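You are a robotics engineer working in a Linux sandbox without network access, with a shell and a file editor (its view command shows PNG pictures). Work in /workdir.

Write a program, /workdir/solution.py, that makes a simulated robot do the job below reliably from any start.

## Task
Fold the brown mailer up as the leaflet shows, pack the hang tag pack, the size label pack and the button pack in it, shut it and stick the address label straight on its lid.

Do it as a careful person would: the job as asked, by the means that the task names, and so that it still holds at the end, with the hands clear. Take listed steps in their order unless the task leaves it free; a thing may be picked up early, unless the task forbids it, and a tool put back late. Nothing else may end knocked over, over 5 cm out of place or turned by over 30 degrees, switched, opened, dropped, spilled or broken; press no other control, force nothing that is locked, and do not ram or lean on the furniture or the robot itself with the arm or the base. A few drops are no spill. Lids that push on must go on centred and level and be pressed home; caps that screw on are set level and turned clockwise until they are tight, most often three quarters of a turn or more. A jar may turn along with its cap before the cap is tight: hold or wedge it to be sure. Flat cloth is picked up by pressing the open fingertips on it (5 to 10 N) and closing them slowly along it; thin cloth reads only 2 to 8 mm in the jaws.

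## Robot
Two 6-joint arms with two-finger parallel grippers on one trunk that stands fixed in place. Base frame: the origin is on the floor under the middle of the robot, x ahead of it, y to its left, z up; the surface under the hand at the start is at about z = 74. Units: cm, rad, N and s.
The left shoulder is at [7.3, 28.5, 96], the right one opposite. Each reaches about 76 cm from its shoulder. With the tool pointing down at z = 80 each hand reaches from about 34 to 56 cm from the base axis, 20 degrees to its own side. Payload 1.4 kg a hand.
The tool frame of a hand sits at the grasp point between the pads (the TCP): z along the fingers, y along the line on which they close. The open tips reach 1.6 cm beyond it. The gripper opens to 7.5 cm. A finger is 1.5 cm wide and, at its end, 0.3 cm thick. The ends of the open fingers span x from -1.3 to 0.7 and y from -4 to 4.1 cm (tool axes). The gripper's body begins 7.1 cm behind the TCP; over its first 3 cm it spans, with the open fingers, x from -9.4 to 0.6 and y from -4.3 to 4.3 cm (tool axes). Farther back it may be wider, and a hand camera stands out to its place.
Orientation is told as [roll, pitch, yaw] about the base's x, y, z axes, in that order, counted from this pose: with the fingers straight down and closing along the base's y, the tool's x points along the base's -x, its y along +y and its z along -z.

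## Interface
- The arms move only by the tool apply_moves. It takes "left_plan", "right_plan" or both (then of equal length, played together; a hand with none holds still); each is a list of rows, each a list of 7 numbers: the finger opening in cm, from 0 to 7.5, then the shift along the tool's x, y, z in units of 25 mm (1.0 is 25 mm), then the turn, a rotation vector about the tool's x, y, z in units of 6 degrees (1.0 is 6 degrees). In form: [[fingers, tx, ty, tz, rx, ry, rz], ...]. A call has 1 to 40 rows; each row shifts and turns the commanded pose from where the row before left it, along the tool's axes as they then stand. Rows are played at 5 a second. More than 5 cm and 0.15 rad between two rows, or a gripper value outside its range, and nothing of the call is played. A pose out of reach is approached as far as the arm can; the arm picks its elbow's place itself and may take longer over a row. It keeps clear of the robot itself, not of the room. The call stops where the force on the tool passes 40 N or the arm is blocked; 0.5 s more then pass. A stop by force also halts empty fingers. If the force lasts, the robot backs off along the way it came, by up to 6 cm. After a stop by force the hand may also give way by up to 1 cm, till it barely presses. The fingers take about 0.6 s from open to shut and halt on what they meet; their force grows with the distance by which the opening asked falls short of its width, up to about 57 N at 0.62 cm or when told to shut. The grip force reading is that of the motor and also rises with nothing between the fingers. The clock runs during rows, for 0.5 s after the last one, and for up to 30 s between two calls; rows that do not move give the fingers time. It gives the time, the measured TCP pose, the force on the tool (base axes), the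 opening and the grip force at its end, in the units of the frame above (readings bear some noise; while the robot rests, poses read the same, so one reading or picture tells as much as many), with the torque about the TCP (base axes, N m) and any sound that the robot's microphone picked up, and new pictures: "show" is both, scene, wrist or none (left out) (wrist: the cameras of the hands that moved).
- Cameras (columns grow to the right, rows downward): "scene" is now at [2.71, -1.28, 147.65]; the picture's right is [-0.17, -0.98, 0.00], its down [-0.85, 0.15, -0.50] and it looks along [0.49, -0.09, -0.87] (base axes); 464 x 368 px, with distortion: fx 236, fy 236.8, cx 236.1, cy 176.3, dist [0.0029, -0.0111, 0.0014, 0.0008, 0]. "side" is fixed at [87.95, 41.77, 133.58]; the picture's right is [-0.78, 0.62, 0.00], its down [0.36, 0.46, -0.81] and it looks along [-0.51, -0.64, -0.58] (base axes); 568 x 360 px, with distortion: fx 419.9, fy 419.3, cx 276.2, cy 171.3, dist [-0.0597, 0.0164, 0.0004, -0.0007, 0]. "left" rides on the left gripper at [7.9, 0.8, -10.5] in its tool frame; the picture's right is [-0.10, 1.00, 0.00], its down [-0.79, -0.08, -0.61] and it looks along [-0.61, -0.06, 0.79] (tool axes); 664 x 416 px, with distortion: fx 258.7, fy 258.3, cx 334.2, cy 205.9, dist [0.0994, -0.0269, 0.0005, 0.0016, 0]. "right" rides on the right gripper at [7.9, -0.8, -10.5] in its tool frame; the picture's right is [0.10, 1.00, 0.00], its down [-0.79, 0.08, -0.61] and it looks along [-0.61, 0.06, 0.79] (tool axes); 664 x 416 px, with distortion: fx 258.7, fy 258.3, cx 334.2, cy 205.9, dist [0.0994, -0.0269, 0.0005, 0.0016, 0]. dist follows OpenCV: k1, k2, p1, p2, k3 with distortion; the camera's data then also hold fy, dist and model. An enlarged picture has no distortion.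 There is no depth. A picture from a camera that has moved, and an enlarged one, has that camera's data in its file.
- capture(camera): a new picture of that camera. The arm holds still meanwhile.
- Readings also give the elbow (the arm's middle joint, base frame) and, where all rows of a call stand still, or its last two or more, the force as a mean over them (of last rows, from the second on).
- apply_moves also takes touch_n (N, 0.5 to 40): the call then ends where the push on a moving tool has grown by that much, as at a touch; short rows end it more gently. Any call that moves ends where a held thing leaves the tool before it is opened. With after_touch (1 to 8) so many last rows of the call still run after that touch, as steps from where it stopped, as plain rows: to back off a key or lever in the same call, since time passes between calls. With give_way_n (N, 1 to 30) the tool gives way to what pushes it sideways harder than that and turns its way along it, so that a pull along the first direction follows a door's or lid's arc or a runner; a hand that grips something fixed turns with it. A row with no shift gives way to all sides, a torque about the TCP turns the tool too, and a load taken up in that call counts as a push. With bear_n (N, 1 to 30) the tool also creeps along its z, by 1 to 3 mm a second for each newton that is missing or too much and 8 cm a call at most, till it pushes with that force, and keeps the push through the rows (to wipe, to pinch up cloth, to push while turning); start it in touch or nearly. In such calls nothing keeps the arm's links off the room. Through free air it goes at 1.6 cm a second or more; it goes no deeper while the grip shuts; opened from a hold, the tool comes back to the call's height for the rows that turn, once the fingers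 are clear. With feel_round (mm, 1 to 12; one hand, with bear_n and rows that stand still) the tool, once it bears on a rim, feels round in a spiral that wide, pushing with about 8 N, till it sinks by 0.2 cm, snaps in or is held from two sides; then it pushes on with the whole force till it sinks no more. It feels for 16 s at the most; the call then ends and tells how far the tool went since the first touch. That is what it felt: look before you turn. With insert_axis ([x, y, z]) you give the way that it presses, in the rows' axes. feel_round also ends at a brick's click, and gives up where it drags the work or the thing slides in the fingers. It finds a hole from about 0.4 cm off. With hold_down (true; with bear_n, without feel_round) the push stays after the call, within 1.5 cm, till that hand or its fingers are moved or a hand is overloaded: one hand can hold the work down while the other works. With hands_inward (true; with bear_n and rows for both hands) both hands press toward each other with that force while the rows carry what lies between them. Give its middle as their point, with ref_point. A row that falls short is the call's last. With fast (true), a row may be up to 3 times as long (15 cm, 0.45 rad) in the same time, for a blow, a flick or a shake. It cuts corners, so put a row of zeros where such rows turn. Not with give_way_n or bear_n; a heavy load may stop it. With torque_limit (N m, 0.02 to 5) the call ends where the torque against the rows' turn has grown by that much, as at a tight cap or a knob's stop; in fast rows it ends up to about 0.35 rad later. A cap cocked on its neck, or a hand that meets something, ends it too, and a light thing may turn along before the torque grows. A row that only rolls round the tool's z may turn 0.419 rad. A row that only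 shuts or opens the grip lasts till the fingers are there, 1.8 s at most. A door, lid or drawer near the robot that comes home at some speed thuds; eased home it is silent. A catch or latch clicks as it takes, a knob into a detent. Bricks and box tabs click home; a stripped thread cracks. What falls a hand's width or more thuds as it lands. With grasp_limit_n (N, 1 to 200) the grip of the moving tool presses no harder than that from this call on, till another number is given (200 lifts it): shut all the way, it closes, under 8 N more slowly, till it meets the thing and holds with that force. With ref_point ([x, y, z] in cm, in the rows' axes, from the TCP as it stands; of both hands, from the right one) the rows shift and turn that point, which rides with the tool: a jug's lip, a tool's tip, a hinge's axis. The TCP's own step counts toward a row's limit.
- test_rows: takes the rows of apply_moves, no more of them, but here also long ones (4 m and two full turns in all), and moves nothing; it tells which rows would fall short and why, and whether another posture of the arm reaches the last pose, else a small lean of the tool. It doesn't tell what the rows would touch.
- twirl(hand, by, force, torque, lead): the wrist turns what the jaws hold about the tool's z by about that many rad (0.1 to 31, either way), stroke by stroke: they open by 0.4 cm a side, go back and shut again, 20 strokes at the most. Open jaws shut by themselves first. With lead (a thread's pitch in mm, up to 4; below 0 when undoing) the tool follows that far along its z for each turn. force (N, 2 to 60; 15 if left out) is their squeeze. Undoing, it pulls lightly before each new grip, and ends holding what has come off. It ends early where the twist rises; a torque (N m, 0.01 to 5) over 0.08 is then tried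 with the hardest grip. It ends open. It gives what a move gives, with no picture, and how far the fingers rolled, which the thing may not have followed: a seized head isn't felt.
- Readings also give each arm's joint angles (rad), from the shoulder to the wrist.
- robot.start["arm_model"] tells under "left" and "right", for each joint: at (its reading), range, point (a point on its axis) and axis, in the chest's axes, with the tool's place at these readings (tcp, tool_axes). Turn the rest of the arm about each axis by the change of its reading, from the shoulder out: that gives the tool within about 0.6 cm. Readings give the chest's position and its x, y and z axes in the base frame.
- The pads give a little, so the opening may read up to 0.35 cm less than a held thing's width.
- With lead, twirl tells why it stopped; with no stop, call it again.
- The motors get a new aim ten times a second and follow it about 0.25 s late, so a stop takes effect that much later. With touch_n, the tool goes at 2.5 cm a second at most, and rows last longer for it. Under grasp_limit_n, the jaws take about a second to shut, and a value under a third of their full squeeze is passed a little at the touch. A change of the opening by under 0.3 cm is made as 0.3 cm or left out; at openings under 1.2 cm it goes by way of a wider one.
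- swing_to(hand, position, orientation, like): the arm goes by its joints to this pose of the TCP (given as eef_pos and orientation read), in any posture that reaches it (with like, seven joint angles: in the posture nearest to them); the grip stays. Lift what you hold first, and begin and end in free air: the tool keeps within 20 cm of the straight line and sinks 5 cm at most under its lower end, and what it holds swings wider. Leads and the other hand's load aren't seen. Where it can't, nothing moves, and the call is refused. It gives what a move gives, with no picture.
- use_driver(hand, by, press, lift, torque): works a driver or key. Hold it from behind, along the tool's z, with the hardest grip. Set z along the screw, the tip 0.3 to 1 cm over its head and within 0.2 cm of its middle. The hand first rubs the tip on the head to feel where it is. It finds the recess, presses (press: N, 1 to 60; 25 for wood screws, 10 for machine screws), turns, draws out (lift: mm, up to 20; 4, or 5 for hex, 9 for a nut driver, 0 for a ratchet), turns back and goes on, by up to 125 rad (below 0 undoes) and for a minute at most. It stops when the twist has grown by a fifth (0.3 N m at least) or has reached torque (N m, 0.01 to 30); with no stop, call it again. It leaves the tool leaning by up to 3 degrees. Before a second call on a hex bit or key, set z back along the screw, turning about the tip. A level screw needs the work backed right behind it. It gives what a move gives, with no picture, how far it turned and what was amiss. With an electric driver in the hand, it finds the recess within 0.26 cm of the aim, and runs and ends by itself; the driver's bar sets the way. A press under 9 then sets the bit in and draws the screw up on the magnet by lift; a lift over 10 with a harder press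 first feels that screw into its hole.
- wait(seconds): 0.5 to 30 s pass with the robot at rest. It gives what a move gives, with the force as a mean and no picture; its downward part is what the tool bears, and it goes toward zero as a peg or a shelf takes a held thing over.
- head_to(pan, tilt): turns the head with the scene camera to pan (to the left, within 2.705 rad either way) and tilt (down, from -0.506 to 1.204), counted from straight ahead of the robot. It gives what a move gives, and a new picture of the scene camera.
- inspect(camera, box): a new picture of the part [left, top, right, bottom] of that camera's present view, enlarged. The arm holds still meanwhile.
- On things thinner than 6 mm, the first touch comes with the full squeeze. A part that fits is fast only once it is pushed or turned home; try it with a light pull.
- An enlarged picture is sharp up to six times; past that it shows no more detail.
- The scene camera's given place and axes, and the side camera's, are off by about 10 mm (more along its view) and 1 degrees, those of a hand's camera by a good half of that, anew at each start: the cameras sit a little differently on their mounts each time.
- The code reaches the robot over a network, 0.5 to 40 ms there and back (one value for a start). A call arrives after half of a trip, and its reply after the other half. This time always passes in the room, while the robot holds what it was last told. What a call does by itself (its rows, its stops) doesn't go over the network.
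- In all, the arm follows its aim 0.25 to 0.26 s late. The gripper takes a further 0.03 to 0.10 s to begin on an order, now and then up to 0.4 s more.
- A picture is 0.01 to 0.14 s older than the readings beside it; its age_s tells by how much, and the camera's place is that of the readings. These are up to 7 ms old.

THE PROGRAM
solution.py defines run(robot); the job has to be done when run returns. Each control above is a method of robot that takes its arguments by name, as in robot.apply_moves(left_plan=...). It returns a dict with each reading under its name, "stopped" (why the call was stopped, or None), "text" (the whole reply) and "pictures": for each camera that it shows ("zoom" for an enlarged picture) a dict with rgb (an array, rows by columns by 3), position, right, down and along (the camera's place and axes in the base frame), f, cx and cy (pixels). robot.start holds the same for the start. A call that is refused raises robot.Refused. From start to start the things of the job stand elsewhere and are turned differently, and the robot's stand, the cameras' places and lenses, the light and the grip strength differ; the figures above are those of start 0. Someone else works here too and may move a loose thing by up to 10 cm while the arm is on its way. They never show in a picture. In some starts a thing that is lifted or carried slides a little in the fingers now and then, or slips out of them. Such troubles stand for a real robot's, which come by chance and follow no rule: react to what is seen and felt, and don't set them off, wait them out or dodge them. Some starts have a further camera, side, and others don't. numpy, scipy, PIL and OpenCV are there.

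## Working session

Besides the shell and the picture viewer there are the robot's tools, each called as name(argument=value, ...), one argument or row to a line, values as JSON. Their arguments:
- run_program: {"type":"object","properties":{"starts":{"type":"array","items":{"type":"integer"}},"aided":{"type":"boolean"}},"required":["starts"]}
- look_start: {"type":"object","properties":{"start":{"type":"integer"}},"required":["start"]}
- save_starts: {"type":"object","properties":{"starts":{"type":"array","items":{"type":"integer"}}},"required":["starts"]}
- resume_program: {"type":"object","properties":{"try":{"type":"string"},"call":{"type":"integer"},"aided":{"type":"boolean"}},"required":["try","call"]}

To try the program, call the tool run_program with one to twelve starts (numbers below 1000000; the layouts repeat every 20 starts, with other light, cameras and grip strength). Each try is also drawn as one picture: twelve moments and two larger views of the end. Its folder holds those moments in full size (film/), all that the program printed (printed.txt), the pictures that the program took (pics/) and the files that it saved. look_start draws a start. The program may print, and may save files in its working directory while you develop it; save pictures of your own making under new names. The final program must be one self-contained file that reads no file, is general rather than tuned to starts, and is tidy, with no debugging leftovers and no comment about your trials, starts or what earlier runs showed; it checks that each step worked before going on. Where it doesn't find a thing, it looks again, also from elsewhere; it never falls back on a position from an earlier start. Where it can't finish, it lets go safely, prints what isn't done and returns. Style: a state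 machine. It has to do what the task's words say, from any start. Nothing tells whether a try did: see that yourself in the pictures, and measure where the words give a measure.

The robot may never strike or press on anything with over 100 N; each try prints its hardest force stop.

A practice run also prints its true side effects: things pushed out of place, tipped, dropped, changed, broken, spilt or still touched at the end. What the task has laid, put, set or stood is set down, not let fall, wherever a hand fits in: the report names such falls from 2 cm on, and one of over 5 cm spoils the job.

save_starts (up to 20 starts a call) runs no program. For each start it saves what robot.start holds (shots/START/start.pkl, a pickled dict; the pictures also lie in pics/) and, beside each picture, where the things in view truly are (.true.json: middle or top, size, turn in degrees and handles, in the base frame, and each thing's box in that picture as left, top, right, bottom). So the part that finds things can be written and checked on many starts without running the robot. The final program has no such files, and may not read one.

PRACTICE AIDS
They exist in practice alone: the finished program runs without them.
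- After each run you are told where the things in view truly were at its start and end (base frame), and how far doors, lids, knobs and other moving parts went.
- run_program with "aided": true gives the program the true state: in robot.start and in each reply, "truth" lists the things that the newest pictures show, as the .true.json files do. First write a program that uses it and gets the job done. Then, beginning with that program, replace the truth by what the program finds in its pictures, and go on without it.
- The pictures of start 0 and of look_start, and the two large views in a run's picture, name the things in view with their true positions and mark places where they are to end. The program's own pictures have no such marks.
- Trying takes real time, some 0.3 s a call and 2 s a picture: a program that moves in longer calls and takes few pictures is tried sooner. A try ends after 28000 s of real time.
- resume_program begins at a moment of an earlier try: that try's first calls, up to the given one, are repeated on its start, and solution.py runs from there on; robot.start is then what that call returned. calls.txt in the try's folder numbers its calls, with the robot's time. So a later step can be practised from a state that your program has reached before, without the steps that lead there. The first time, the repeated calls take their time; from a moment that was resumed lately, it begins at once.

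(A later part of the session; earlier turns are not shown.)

```bash
cd /workdir && cat p1_core.py
```

```text
"""Fold a roll-end mailer, put three packs in it, shut it and stick the address label on its lid.

Lengths are in cm and angles in degrees, except for joint angles and rotation vectors (rad).
The mailer's own frame has its origin on the table under the middle of the base, u towards the
back wall, v to the left and z up.
"""
import re
from collections import Counter
from enum import Enum
from itertools import product
from typing import NamedTuple

import cv2
import numpy as np
from scipy.spatial import cKDTree
from scipy.spatial.transform import Rotation

TABLE = 74.0
PLATFORM_FRONT, PLATFORM_TOP = 15.5, 86.3        # the robot's own shoulder platform
SIDE = {"left": 1, "right": -1}
OTHER = {"left": "right", "right": "left"}
TIP = np.array([0.0, 0.0, 1.6])          # middle of the fingers' ends, in the tool frame
CORNER = np.array([0.6, 0.0, 1.6])       # their corner on the camera's side, where the fingers are straight
PALM = np.array([0.65, 0.0, -6.2])
UP = np.array([0.0, 0.0, 1.0])
FREE = np.zeros(3)


class Trouble(Exception):
    """A step did not work."""


# ---------------------------------------------------------------- geometry

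def vec(*x):
    return np.array(x, float)


def unit(v):
    return np.asarray(v, float) / np.linalg.norm(v)


def rot(w):
    return cv2.Rodrigues(np.asarray(w, float))[0]


def rotvec(R):
    return Rotation.from_matrix(R).as_rotvec()


def cos_sin(deg):
    return np.cos(np.radians(deg)), np.sin(np.radians(deg))


def wrap(deg, period=360.0):
    return (deg + period / 2) % period - period / 2


def yawed(deg):
    return rot(vec(0, 0, np.radians(deg)))


def ahead(deg):
    """Leans a downward tool so that its tip leads towards +x."""
    return rot(vec(0, -np.radians(deg), 0))


def leftward(deg):
    """Leans a downward tool so that its tip leads towards +y."""
    return rot(vec(np.radians(deg), 0, 0))


def down(camera):
    """The tool pointing down, with its camera side facing this compass direction."""
    return yawed(camera) @ np.diag([1.0, -1.0, -1.0])


def tool(h, forward, inward, camera):
    """A tool attitude told for the left hand and mirrored for the right one; inward leans the tip towards the other hand."""
    return ahead(forward) @ leftward(-SIDE[h] * inward) @ down(SIDE[h] * camera)


def block(centre, yaw, size, spacing=np.inf):
    """The corners of an upright block, or a grid of points that fills it."""
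    grid = np.meshgrid(*[np.linspace(-s / 2, s / 2, int(s / spacing) + 2) for s in size])
    return centre + np.stack(grid, -1).reshape(-1, 3) @ yawed(yaw).T


def slopes(f, x, step):
    """A function's value and its derivatives, by central differences."""
    return f(x), np.stack([(f(x + d) - f(x - d)) / (2 * d.sum()) for d in np.diag(step)], 1)


def robust_fit(linearised, start, spread, scales, noise=0.4):
    """Gauss-Newton with a shrinking outlier scale and a Gaussian prior round the start."""
    x = np.array(start, float)
    prior = np.diag(1 / np.asarray(spread, float) ** 2)
    for scale in scales:
        e, J = linearised(x)
        w = 1 / (1 + (e / scale) ** 2) ** 2 / max(noise, 2 * scale) ** 2
        x -= np.linalg.solve(J.T @ (J * w[:, None]) + prior, J.T @ (w * e) + prior @ (x - start))
    return x


def through_pose(residual, pose_of, x):
    """Linearises a residual that depends on x only by way of a camera pose."""
    p, R = pose_of(x)
    e, by_pose = slopes(lambda d: residual(p + d[:3], rot(d[3:]) @ R), np.zeros(6), [0.06] * 3 + [0.002] * 3)
    moved = [pose_of(x + d) for d in np.eye(len(x)) * 1e-4]
    return e, by_pose @ np.array([np.r_[p1 - p, (R1 @ R.T)[[2, 0, 1], [1, 2, 0]]] for p1, R1 in moved]).T / 1e-4


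# ---------------------------------------------------------------- arms

class Arm:
    """One arm's kinematics, with the errors between its motors' readings and its true pose.

    errors: six joint offsets, sag of elbow and wrist, scale of two wrist joints, a shift and a tilt
    of the whole arm, and the shift and turn of the hand camera on its mount.
    """
    JOINTS = [0, 1, 3, 4, 5, 6]
    STIFFNESS = vec(7000, 7500, 7500, 1400, 1100, 1100)      # N cm / rad
    SPREAD = np.r_[np.radians([1.5, 1.0, 1.0, 3.5, 3.5, 3.5, 0.12, 0.25, 0.5, 0.4]), [3.0] * 3, np.radians([1.0] * 2),
                   [0.5] * 3, np.radians([1.2] * 3)]
    USUAL = np.r_[np.radians([0, 0, 0, 0, 0, 0, 0.45, -0.25]), np.zeros(13)]
    # Spheres (x, y, z, radius) that cover a finger, tip first, and the rest of the hand.
    FINGER = np.array([(0, 0.1, 1.1, 0.55), (-0.7, 0.3, -0.4, 1.1), (-0.3, 0.8, -2.5, 1.0), (-2.8, 0.8, -2.5, 1.1),
                       (-0.5, 1.4, -5.3, 1.4), (-4.2, 1.4, -5.2, 1.5), (-8, 1.4, -6.4, 1.5)])
    HAND = np.array([(-1, 3, -8, 1.8), (-1, -3, -8, 1.8), (-7.6, 3, -8, 1.8), (-7.6, -3, -8, 1.8), (-4.4, 0, -9.5, 3.1),
                     (-4.4, 0, -13, 3.1), (-4.4, 0, -16.6, 3.6), (-8.3, 0, -10, 1.5), (8.6, 0, -11.6, 2.1), (4, 0, -11.8, 0.8)])

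    def __init__(self, model, chest):
        self.zero = vec(*model["at"])[self.JOINTS]
        self.limits = np.array(model["range"], float)[self.JOINTS]
        self.points = np.array(model["point"], float)[self.JOINTS] + chest
        self.axes = np.array([unit(model["axis"][j]) for j in self.JOINTS])
        self.tcp = vec(*model["tcp"]) + chest
        self.tool = Rotation.from_matrix(np.array(model["tool_axes"]).T).as_matrix()
        self.errors = np.zeros(len(self.SPREAD))

    def chain(self, q):
        """Tool place and axes, and each joint's point and axis, for an arm without errors."""
        R, t, points, axes = np.eye(3), np.zeros(3), [], []
        for point, axis, angle in zip(self.points, self.axes, q - self.zero):
            points.append(R @ point + t)
            axes.append(R @ axis)
            R = R @ rot(axis * angle)
            t = points[-1] - R @ point
        return R @ self.tcp + t, R @ self.tool, np.array(points), np.array(axes)

    def bend(self, q, errors):
        """What the true joint angles have over the motors' ones."""
        p, R, points, axes = self.chain(q)
        masses = np.array([(points[2] + points[3]) / 2, points[3], points[4], p + R @ vec(-4, 0, -11)])
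        load = [np.cross(masses[j - 2:] - points[j], -UP) @ axes[j] @ vec(0.1, 0.04, 0.04, 0.08)[j - 2:] for j in (2, 3)]
        wrist = errors[7] * load[1] + errors[8] * (q[3] - 0.6)
        return errors[:6] + vec(0, 0, errors[6] * load[0], wrist, errors[9] * (q[4] - 1.57), 0)

    def true_chain(self, q, errors):
        p, R, points, axes = self.chain(q + self.bend(q, errors) if errors.any() else q)
        tilt = rot(np.r_[errors[13:15], 0])
        shift = errors[10:13] + self.points[0] - tilt @ self.points[0]
        return tilt @ p + shift, tilt @ R, points @ tilt.T + shift, axes @ tilt.T

    def true_pose(self, q, errors=None):
        return self.true_chain(q, self.errors if errors is None else errors)[:2]

    def spheres(self, q, g, tips=True, errors=None):
        """Centres and radii of spheres that cover the hand and the forearm."""
        p, R, points, axes = self.true_chain(q, self.errors if errors is None else errors)
        finger = self.FINGER[0 if tips else 3:] + (0, g / 2, 0, 0)
        hand = np.vstack([self.HAND, finger, finger * (1, -1, 1, 1)])
        motor = p + R @ self.HAND[6, :3] - 6.5 * axes[4]
        forearm = np.linspace(points[3], points[2], 5)
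        return np.vstack([p + hand[:, :3] @ R.T, motor, forearm]), np.r_[hand[:, 3], 3.6, 4.6, [3.8] * 4]

    def platform_room(self, q):
        """How far the robot reckons an aim to be from its own platform; it holds back one that comes within a centimetre."""
        centres, radii = self.spheres(q, 7.5, errors=0 * self.errors)
        return (np.maximum(centres[:, 0] - PLATFORM_FRONT, centres[:, 2] - PLATFORM_TOP) - radii).min()

    def give_per_newton(self, q, part=TIP):
        """How far each joint's aim has to lead for a force at a part of the tool."""
        p, R, points, axes = self.chain(q)
        return np.cross(axes, p + R @ part - points) / self.STIFFNESS[:, None]

    def solve(self, p, R, seed, errors=None):
        """Motor angles that put the true tool at a pose, and by how far they miss it (cm)."""
        best = None
        for q in (seed, vec(*seed[:3], 0.5, 1.57, 1.2), vec(*seed[:3], 0.5, 1.57, -1.2)):
            for _ in range(40):
                here, turned, points, axes = self.true_chain(q, self.errors if errors is None else errors)
                miss = np.r_[p - here, 20 * rotvec(R @ turned.T)]
                if np.linalg.norm(miss) < 0.005:
                    return q, 0.0
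                J = np.r_[np.cross(axes, here - points).T, 20 * axes.T]
                dq = np.linalg.solve(J.T @ J + np.eye(6), J.T @ miss)
                q = np.clip(q + dq / max(1, np.abs(dq).max() / 0.4), *self.limits.T)
            if best is None or np.linalg.norm(miss) < best[1] - 0.1:
                best = q, np.linalg.norm(miss)
        return best


class Stop(NamedTuple):
    """A true tool pose with the fingers' opening and the force (N) that a part of it is to exert there. None keeps either."""
    p: np.ndarray
    R: np.ndarray
    g: float = None
    push: np.ndarray = FREE
    part: np.ndarray = TIP


class Hands:
    """Moves both tools through stops. The joints are springs: aim = where a hand should be + give, which makes its push."""

    def __init__(self, robot):
        self.robot, self.last = robot, robot.start
        self.arm = {h: Arm(robot.start["arm_model"][h], vec(*robot.start["chest position"])) for h in SIDE}
        self.opening = {h: min(7.5, self.last[h + "_grip_width"]) for h in SIDE}
        self.want, self.give, self.sent, self.clicks = {}, {}, {}, 0
        for h in SIDE:
            self.resync(h)

    def resync(self, h):
        self.want[h], self.give[h], self.sent[h] = self.joints(h), np.zeros(6), self.reading(h)

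    def settle(self, h):
        """Counts on from where the hand has got to, under the strain that it now has."""
        q = self.joints(h)
        self.want[h], self.give[h] = q, self.want[h] + self.give[h] - q

    def joints(self, h):
        """The motors' angles, taken from the pose reading, which has less noise than theirs."""
        arm, read = self.arm[h], vec(*self.last[h + "_joint angles"])[Arm.JOINTS]
        q, miss = arm.solve(*self.reading(h), read, 0 * arm.errors)
        return q if miss < 0.05 else read

    def reading(self, h):
        turn = Rotation.from_euler("xyz", self.last[h + "_orientation"]).as_matrix()
        return vec(*self.last[h + "_eef_pos"]), turn @ down(180)

    def pose(self, h):
        return self.arm[h].true_pose(self.joints(h))

    def goal(self, h):
        return self.arm[h].true_pose(self.want[h])

    def width(self, h):
        return self.last[h + "_grip_width"]

    def force(self, h):
        """The force that the tip exerts, by how far the joints give."""
        q = self.joints(h)
        return np.linalg.lstsq(self.arm[h].give_per_newton(q), self.want[h] + self.give[h] - q, rcond=None)[0]

    def leeway(self, h, stop, margin=0.05):
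        """How much nearer to the platform a stop might be; far below zero if the joints, less a margin, do not reach it."""
        arm = self.arm[h]
        q, miss = arm.solve(stop.p, stop.R, self.want[h])
        if miss > 0.05 or np.abs(arm.limits - q[:, None]).min() < margin:
            return -100.0
        return arm.platform_room(q + arm.give_per_newton(q, stop.part) @ stop.push) - 1

    def reaches(self, h, stop, margin=0.05):
        return self.leeway(h, stop, margin) > 0

    def solve(self, h, p, R, seed):
        q, miss = self.arm[h].solve(p, R, seed)
        if miss > 1.0:
            raise Trouble(f"the {h} hand does not reach {np.round(p, 1)}")
        return q

    def move(self, step=2.0, turn=7.0, show="none", options=None, **ways):
        """Straight lines from stop to stop; both hands' lists are played side by side."""
        ways = {h: way if isinstance(way, list) else [way] for h, way in ways.items()}
        tracks = {h: [(self.want[h], self.give[h], self.opening[h])] for h in ways}
        for stops in zip(*ways.values()):
            legs, count = {}, 1
            for h, (p, R, g, push, part) in zip(ways, stops):
                q, give, opening = tracks[h][-1]
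                p0, R0 = self.arm[h].true_pose(q)
                more = 0 * give if push is None else self.arm[h].give_per_newton(self.arm[h].solve(p, R, q)[0], part) @ push - give
                legs[h] = p0, R0, p - p0, rotvec(R0.T @ R), give, more, opening if g is None else g
                need = max(np.linalg.norm(p - p0) / step, np.degrees(np.linalg.norm(legs[h][3])) / turn, abs(more).max() / 0.03)
                count = max(count, int(np.ceil(need - 0.05)))
            for h, (p0, R0, shift, swing, give, more, g) in legs.items():
                for k in np.arange(1, count + 1) / count:
                    tracks[h].append((self.solve(h, p0 + k * shift, R0 @ rot(k * swing), tracks[h][-1][0]), give + k * more, g))
        return self.play(tracks, show, options)

    def swing(self, h, route, g):
        """Goes through free air by the joints, from one set of motor angles to the next."""
        self.play({h: [(self.want[h], self.give[h], g)] + [(q, np.zeros(6), g) for q in route]})
        self.anchor(h)

    def anchor(self, h):
        """Tells the robot a free hand's aim in absolute terms, since it shifts the aim of a hand that was held back."""
        p, R = self.arm[h].chain(self.want[h])[:2]
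        try:
            self.last = self.robot.swing_to(hand=h, position=p.tolist(), like=np.insert(self.want[h], 2, 0).tolist(),
                                            orientation=Rotation.from_matrix(R @ down(180).T).as_euler("xyz").tolist())
        except self.robot.Refused:
            return
        self.sent[h] = p, R
        if self.last["stopped"]:
            self.resync(h)

    def play(self, tracks, show="none", options=None):
        """Has lists of (motor angles, give, opening) played. Card slipping past a finger ends a call; then it goes on."""
        while True:
            aims = {h: (self.want[h], self.give[h], self.opening[h]) for h in SIDE}
            rows, legs = self.rows(tracks)
            for i in range(0, len(legs), 40):
                plans = {h + "_plan": rows[h][i:i + 40] for h in rows}
                self.last = self.robot.apply_moves(show=show if i + 40 >= len(legs) else "none", **plans, **(options or {}))
                self.clicks += self.last["text"].count("click")
                if self.last["stopped"]:
                    break
            else:
                return self.last
            for h in SIDE:
                self.resync(h)
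            if "left the tool" not in self.last["stopped"]:
                raise Trouble(self.last["stopped"])
            reached = legs[i + int(re.search(r"row (\d+)", self.last["stopped"])[1]) - 1]
            left = legs[-1] + 1 - reached
            tracks = {h: [(self.want[h], self.give[h], 0)] + (tracks[h][reached:] if h in tracks else [aims[h]] * left) for h in SIDE}

    def rows(self, tracks):
        """The rows for each hand, and for each row the point of the tracks that it heads for."""
        rows, owners = {h: [] for h in tracks}, []
        for i in range(1, len(next(iter(tracks.values())))):
            count = 1
            while True:
                legs = {h: self.leg(h, track[i - 1], track[i], count) for h, track in tracks.items()}
                if all(np.linalg.norm(row[1:4]) < 1.7 and np.linalg.norm(row[4:]) < 1.4 for leg, _ in legs.values() for row in leg):
                    break
                count += 1
            owners += [i] * count
            for h, (leg, end) in legs.items():
                rows[h] += leg
                self.sent[h], (self.want[h], self.give[h], self.opening[h]) = end, tracks[h][i]
        return rows, owners

    def leg(self, h, start, end, count):
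        rows, (p0, R0) = [], self.sent[h]
        q0, q1 = start[0] + start[1], end[0] + end[1]
        for k in np.arange(1, count + 1) / count:
            p, R = self.arm[h].chain(q0 + k * (q1 - q0))[:2]
            rows.append(np.r_[end[2], R0.T @ (p - p0) / 2.5, np.degrees(rotvec(R0.T @ R)) / 6].tolist())
            p0, R0 = p, R
        return rows, (p0, R0)

    def rest(self, h, g=None, rows=2, show="none", options=None):
        """Stands still, to work the fingers or to let the arm settle."""
        return self.play({h: [(self.want[h], self.give[h], self.opening[h] if g is None else g)] * (rows + 1)}, show, options)
```

```bash
cd /workdir && cat p2_see.py
```

```text
# ---------------------------------------------------------------- the mailer's shape

def both_sides(half):
    return half + [(u, -v) for u, v in half[::-1]]


def panel_table():
    """name: (parent, point on the crease, crease axis, outline), all on the flat blank."""
    notch = [(-11.85 + 1.05 * s, 1.05 * c) for c, s in map(cos_sin, (90, 60, 30, 0))]
    corner = [(26.0 + 2.45 * s, 4.8 + 2.45 * c) for c, s in map(cos_sin, (0, 22, 45, 68, 90))]
    panels = {
        "base": (None, (0, 0), (0, 1), both_sides([(-5.67, 8.83), (5.67, 8.83)])),
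        "front": ("base", (-5.67, 0), (0, 1), both_sides(notch + [(-11.85, 8.5), (-5.67, 8.5)])),
        "back": ("base", (5.67, 0), (0, -1), both_sides([(5.67, 8.5), (11.97, 8.5)])),
        "lid": ("back", (11.97, 0), (0, -1), both_sides([(11.97, 7.66), (22.9, 7.66)])),
        "tuck": ("lid", (22.95, 0), (0, -1), both_sides([(22.95, 7.25)] + corner)),
    }
    ear = [(5.98, 8.5), (5.98, 13.4), (6.3, 13.65), (10.15, 13.65), (11.5, 11.3), (11.75, 8.5)]
    inner = [(5.35, 15.81), (5.1, 21.8), (4.05, 21.8), (3.9, 22.1), (2.1, 22.1), (1.9, 21.8)]
    wing = [(12.15, 7.66), (12.4, 8.6), (12.8, 9.6), (13.5, 10.6), (15.0, 12.0), (16.7, 13.0), (20.3, 13.0), (22.25, 7.66)]
    for side, s in SIDE.items():
        for name, parent, crease, outline in (
                ("front ear", "front", 8.5, [(-u, v) for u, v in ear]),
                ("back ear", "back", 8.5, ear),
                ("outer", "base", 8.83, [(-5.8, 8.83), (-5.8, 15.1), (5.8, 15.1), (5.8, 8.83)]),
                ("top", side + " outer", 15.14, [(-5.4, 15.14), (-5.4, 15.81), (5.4, 15.81), (5.4, 15.14)]),
                ("inner", side + " top", 15.81, inner + [(-u, v) for u, v in inner[::-1]]),
                ("wing", "lid", 7.66, wing)):
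            panels[f"{side} {name}"] = (parent, (0, s * crease), (s, 0), [(u, s * v) for u, v in outline])
    return panels


PANELS = panel_table()
CARD, WALL_TOP, LID_TOP = 0.3, 6.65, 6.4
GRID, GRID_ORIGIN = 20, vec(22, 30)      # cells per cm, and the base's middle, in maps of the flat blank


def panel_frames(folds):
    """Each panel's turn and shift from the flat blank to where the creases' angles put it."""
    frames = {"base": (np.eye(3), np.zeros(3))}
    for name, (parent, point, axis, _) in PANELS.items():
        if parent:
            (R, t), pivot = frames[parent], vec(*point, CARD / 2)
            turn = rot(vec(*axis, 0) * np.radians(folds[name]))
            frames[name] = R @ turn, t + R @ (pivot - turn @ pivot)
    return frames


def outline_map():
    """Signed distance from the flat blank's outline, negative inside."""
    inside = np.zeros((60 * GRID, 60 * GRID), np.uint8)
    for *_, outline in PANELS.values():
        cv2.fillPoly(inside, [np.round((np.array(outline) + GRID_ORIGIN) * GRID).astype(np.int32)], 1)
    inside = cv2.morphologyEx(inside, cv2.MORPH_CLOSE, np.ones((7, 7)))
    signed = cv2.distanceTransform(1 - inside, cv2.DIST_L2, 5) - cv2.distanceTransform(inside, cv2.DIST_L2, 5)
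    return cv2.GaussianBlur(signed / GRID, (0, 0), 1)


def filled(outline, spacing):
    """Points all over a panel."""
    corners = np.array(outline, np.float32)
    grid = np.mgrid[-12:29:spacing, -22:22.5:spacing].reshape(2, -1).T
    rim = [np.linspace(a, b, int(np.linalg.norm(b - a) / spacing) + 2) for a, b in zip(corners, np.roll(corners, 1, 0))]
    points = np.vstack(rim + [[p] for p in grid if cv2.pointPolygonTest(corners, tuple(p), False) > 0])
    return np.c_[points, np.full(len(points), CARD / 2)]


OUTLINE = outline_map()
PANEL_POINTS = {name: filled(outline, 1.2) for name, (*_, outline) in PANELS.items()}


# ---------------------------------------------------------------- pictures

CARD_TINT = vec(0.43, 0.19)              # ln(R/B) and ln(R/G), over those of the table


def sample(image, xy):
    flat = xy.reshape(xy.shape[0], -1, 2).astype(np.float32)
    out = cv2.remap(image, flat[..., 0], flat[..., 1], cv2.INTER_LINEAR, borderMode=cv2.BORDER_REPLICATE)
    return out.reshape(xy.shape[:-1] + image.shape[2:])


class View:
    """A picture with its camera's pose, as brightness and tint relative to the table."""

    def __init__(self, picture, white=None):
        self.rgb = picture["rgb"]
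        self.size = vec(self.rgb.shape[1], self.rgb.shape[0])
        self.p = vec(*picture["position"])
        self.R = Rotation.from_matrix(np.array([picture["right"], picture["down"], picture["along"]]).T).as_matrix()
        self.focal = vec(picture["f"], picture.get("fy", picture["f"]))
        self.middle = vec(picture["cx"], picture["cy"])
        self.lens = vec(*picture.get("dist", [0] * 5))
        log = np.log(cv2.GaussianBlur(self.rgb.astype(np.float32), (0, 0), 0.8) + 4)
        self.light = log.mean(-1)
        tint = np.stack([log[..., 0] - log[..., 2], log[..., 0] - log[..., 1]], -1)
        self.white = self.table_tint(tint) if white is None else white
        self.tint = (tint - self.white).astype(np.float32)

    def table_tint(self, tint):
        spots = np.mgrid[30:60:0.5, -40:20:0.5, TABLE:TABLE + 1].reshape(3, -1).T
        pixels = self.pixels(spots[self.shows(spots)])
        light, tint = sample(self.light, pixels), sample(tint, pixels)
        tint = tint[light > np.percentile(light, 60)]
        return np.median(tint[tint[:, 0] < np.percentile(tint[:, 0], 10) + 0.15], 0)

    def pixels(self, points, pose=None):
        p, R = pose or (self.p, self.R)
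        d = (points - p) @ R
        depth = np.maximum(d[..., 2], 1e-3)
        x, y = np.clip(d[..., 0] / depth, -1.6, 1.6), np.clip(d[..., 1] / depth, -1.2, 1.2)
        k1, k2, p1, p2, k3 = self.lens
        r = x * x + y * y
        gain = 1 + r * (k1 + r * (k2 + r * k3))
        bent = [x * gain + 2 * p1 * x * y + p2 * (r + 2 * x * x), y * gain + p1 * (r + 2 * y * y) + 2 * p2 * x * y]
        return np.stack(bent, -1) * self.focal + self.middle

    def shows(self, points, border=2):
        pixels = self.pixels(points)
        return ((pixels > border) & (pixels < self.size - 1 - border)).all(-1) & ((points - self.p) @ self.R[:, 2] > 1)

    def rays(self, pixels):
        """Directions in the camera's own axes."""
        K = np.array([[self.focal[0], 0, self.middle[0]], [0, self.focal[1], self.middle[1]], [0, 0, 1]])
        flat = cv2.undistortPoints(np.asarray(pixels, float).reshape(-1, 1, 2), K, self.lens)[:, 0]
        return np.c_[flat, np.ones(len(flat))]

    def on_level(self, pixels, z):
        d = self.rays(pixels) @ self.R.T
        return self.p + d * ((z - self.p[2]) / np.minimum(d[:, 2], -0.02))[:, None]

    def brown(self):
        off = self.tint - CARD_TINT
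        mask = ((off[..., 0] > -0.22) & (off[..., 0] < 0.25) & (abs(off[..., 1] - 0.42 * off[..., 0]) < 0.08)).astype(np.uint8)
        return cv2.morphologyEx(cv2.morphologyEx(mask, cv2.MORPH_OPEN, np.ones((3, 3))), cv2.MORPH_CLOSE, np.ones((3, 3)))

    def card_rim(self):
        """Rays to where the largest stretches of card end against the table."""
        count, labels, stats, _ = cv2.connectedComponentsWithStats(self.brown())
        if count < 2:
            return np.zeros((0, 3))
        area = stats[1:, cv2.CC_STAT_AREA]
        mask = np.isin(labels, 1 + np.flatnonzero(area > 0.2 * area.max())).astype(np.uint8)
        rim = np.vstack([c[:, 0] for c in cv2.findContours(mask, cv2.RETR_EXTERNAL, cv2.CHAIN_APPROX_NONE)[0]])[::2].astype(float)
        soft = cv2.GaussianBlur(mask.astype(np.float32), (0, 0), 2)
        out = -np.stack([sample(cv2.Sobel(soft, -1, 1, 0), rim), sample(cv2.Sobel(soft, -1, 0, 1), rim)], -1)
        out /= np.linalg.norm(out, axis=1)[:, None] + 1e-9
        beyond = rim + 5 * out
        free = ((rim > 4) & (rim < self.size - 5)).all(1) & (sample(self.tint, beyond)[:, 0] < 0.15)
        free &= sample(self.light, beyond) > sample(self.light, rim - 6 * out) - 0.1
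        return self.rays((rim + 0.5 * out)[free]) if free.any() else np.zeros((0, 3))


def rim_miss(rays, p, R, centre, yaw):
    """How far rays from a camera pass the outline of a flat blank (cm, as seen from about 20 cm)."""
    B = yawed(yaw)
    d, eye = rays @ R.T @ B, (p - centre) @ B
    drop = np.minimum(d[:, 2], -0.05)
    miss = [sample(OUTLINE, ((eye + d * ((z - eye[2]) / drop)[:, None])[:, :2] + GRID_ORIGIN) * GRID) for z in (0, CARD)]
    return np.minimum(*miss) * np.maximum(0.6, 20 * drop / -eye[2]) * np.sqrt(-drop / np.linalg.norm(d, axis=1))


def finger_ends(g):
    """The two fingers' corners that stand out farthest in the hand camera's picture."""
    return np.array([(0.6, s * (g / 2 + 0.19), 1.6) for s in (1, -1)])


def find_finger_ends(views, guesses):
    """Where those corners are, in pictures whose background changes while the fingers stay."""
    red = np.percentile([v.rgb[..., 0] for v in views], 75, axis=0).astype(np.float32)
    found = []
    for x, y in np.round(guesses).astype(int):
        patch = cv2.resize(cv2.GaussianBlur(red[y - 25:y + 30, x - 30:x + 30], (0, 0), 0.5), None, fx=4, fy=4, interpolation=cv2.INTER_CUBIC)
        level = (np.percentile(patch, 4) + np.percentile(patch, 60)) / 2
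        _, labels, stats, _ = cv2.connectedComponentsWithStats((patch < level).astype(np.uint8))
        rows, columns = np.nonzero(labels == 1 + stats[1:, cv2.CC_STAT_AREA].argmax())
        found.append((vec(columns[rows <= rows.min() + 6].mean(), rows.min() - 0.5) + 0.5) / 4 - 0.5 + (x - 30, y - 25))
    return np.array(found)


def mounted(mount, errors):
    """A hand camera's true place and axes in the tool frame."""
    return mount[0] + errors[15:18], rot(errors[18:21]) @ mount[1]


def fit_arm(arm, shots, mount, width, centre, yaw):
    """An arm's errors from its camera's (view, joints) of the flat blank; also the share of rim that fits."""
    first = shots[0][0]
    ends = find_finger_ends([view for view, _ in shots], first.pixels(finger_ends(width), mount))
    rims = [(view.card_rim(), q) for view, q in shots]
    rims = [(rays, q) for rays, q in rims if len(rays) > 30]
    if len(rims) < 4:
        return arm.errors, 0.0

    def camera(q, errors):
        (p, R), (place, axes) = arm.true_pose(q, errors), mounted(mount, errors)
        return p + R @ place, R @ axes

    def linearised(errors):
        parts = [slopes(lambda x: 0.02 * (first.pixels(finger_ends(width), mounted(mount, x)) - ends).ravel(), errors, [1e-4] * 21)] * 600
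        for rays, q in rims:
            parts.append(through_pose(lambda p, R: rim_miss(rays, p, R, centre, yaw), lambda x: camera(q, x), errors))
        return np.concatenate([e for e, _ in parts]), np.vstack([J for _, J in parts])

    errors = robust_fit(linearised, Arm.USUAL, Arm.SPREAD, [3, 3, 2, 2, 1, 1, 0.5, 0.5, 0.3, 0.3, 0.2, 0.2, 0.15, 0.15], 0.6)
    return errors, np.mean([np.mean(abs(rim_miss(rays, *camera(q, errors), centre, yaw)) < 0.2) for rays, q in rims])


def search_blank(view):
    """The flat blank's rough place and turn in a head picture, and the share of it that shows."""
    cell, low = 0.5, vec(-15, -70)
    grid = np.mgrid[0:240, 0:280].transpose(1, 2, 0) * cell + low
    spots = np.dstack([grid, np.full(grid.shape[:2], TABLE)])
    seen = sample(view.brown().astype(np.float32), view.pixels(spots)) * view.shows(spots)
    patch = np.mgrid[-62:63, -62:63].transpose(1, 2, 0) * cell
    best = (-np.inf,)
    for yaw in range(-180, 180, 4):
        signed = sample(OUTLINE, (patch @ yawed(yaw)[:2, :2] + GRID_ORIGIN) * GRID)
        shape = np.where(signed < 0, 1.0, np.where(signed < 2, -1.0, 0.0)).astype(np.float32)
        score = cv2.matchTemplate(seen.astype(np.float32), shape, cv2.TM_CCORR) / (signed < 0).sum()
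        at = np.unravel_index(score.argmax(), score.shape)
        best = max(best, (score.max(), yaw, *((vec(*at) + 62) * cell + low)))
    return vec(best[2], best[3], TABLE), float(best[1]), best[0]


def head_pose(view, errors):
    return view.p + view.R @ errors[:3], view.R @ rot(errors[3:])


def fit_blank(view, centre, yaw, with_head):
    """The flat blank's exact place and turn, a correction of the head camera, and the share of rim that fits."""
    rays = view.card_rim()
    if len(rays) < 30:
        return centre, yaw, np.zeros(6), 0.0

    def camera(x):
        (p, R), B = head_pose(view, x[3:]), yawed(x[2])
        return (p - vec(x[0], x[1], TABLE)) @ B, B.T @ R

    def residual(p, R):
        return rim_miss(rays, p, R, np.zeros(3), 0.0)

    spread = np.r_[5, 5, 10, np.r_[[1.0] * 3, np.radians([1.0] * 3)] * (1 if with_head else 1e-3)]
    x = robust_fit(lambda x: through_pose(residual, camera, x), np.r_[centre[:2], yaw, np.zeros(6)], spread,
                   [2, 1, 1, 0.5, 0.3, 0.2, 0.15, 0.1, 0.1], 0.2)
    return vec(x[0], x[1], TABLE), x[2], x[3:], np.mean(abs(residual(*camera(x))) < 0.2)



# ---------------------------------------------------------------- packs, label and table

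class Pack(NamedTuple):
    size: np.ndarray
    hue: float               # direction of its tint


PACKS = {"hang tag pack": Pack(vec(9, 4.5, 1.7), 55), "size label pack": Pack(vec(8, 4.5, 1.7), 9.5), "button pack": Pack(vec(7, 4.2, 1.7), -100)}
LABEL, FEEDER, FEEDER_BEHIND = vec(8, 6, 0), vec(11.8, 12, 7.5), 4.4


def top_view(view, xs, ys, z):
    """Brightness over the table's and tint on a level grid; what is not in the picture is black."""
    spots = np.stack(np.meshgrid(xs, ys, [z], indexing="ij"), -1)[:, :, 0]
    pixels, shown = view.pixels(spots), view.shows(spots)
    light, tint = sample(view.light, pixels), sample(view.tint, pixels)
    plain = light[shown & (np.abs(tint) < 0.08).all(-1)]
    return np.where(shown, light - (np.percentile(plain, 70) if len(plain) else 5), -3), tint * shown[..., None]


def table_bounds(view):
    """The table's front edge, the wall at its right edge, and points where the leaflet stands: the table is greener than all three."""
    xs, ys = np.arange(10, 95, 0.5), np.arange(30, -70, -0.5)
    light, tint = top_view(view, xs, ys, TABLE)
    tint = cv2.blur(tint.astype(np.float32), (3, 3))
    plain = (light > -0.9) & (abs(tint[..., 0] - 0.05) < 0.17) & (abs(tint[..., 1]) < 0.14)
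    table = plain * np.clip((0.009 + tint[..., 0] / 2 - tint[..., 1]) / 0.008, -1, 1)
    wall = ys[table[(xs > 32) & (xs < 75)].sum(0).cumsum().argmax()]
    table = plain * np.clip((0.02 + tint[..., 0] / 4 - tint[..., 1]) / 0.01, -1, 1)
    front = xs[(table - 0.2 * (light < -1.2))[:, ys > wall + 3].sum(1)[::-1].cumsum()[::-1].argmax()]
    table = cv2.erode(plain.astype(np.uint8), np.ones((5, 5))) * np.clip((0.017 - tint[..., 1]) / 0.01, -1, 1)
    backs = xs[(cv2.blur(table + 0.02, (7, 1)) * (xs > 50)[:, None]).cumsum(0).argmax(0)]
    backs = cv2.medianBlur(backs.astype(np.float32)[None], 5)[0]
    return front, wall, np.c_[backs + 1, ys, 0 * ys][(ys > wall + 5) & (ys < 15)]
```

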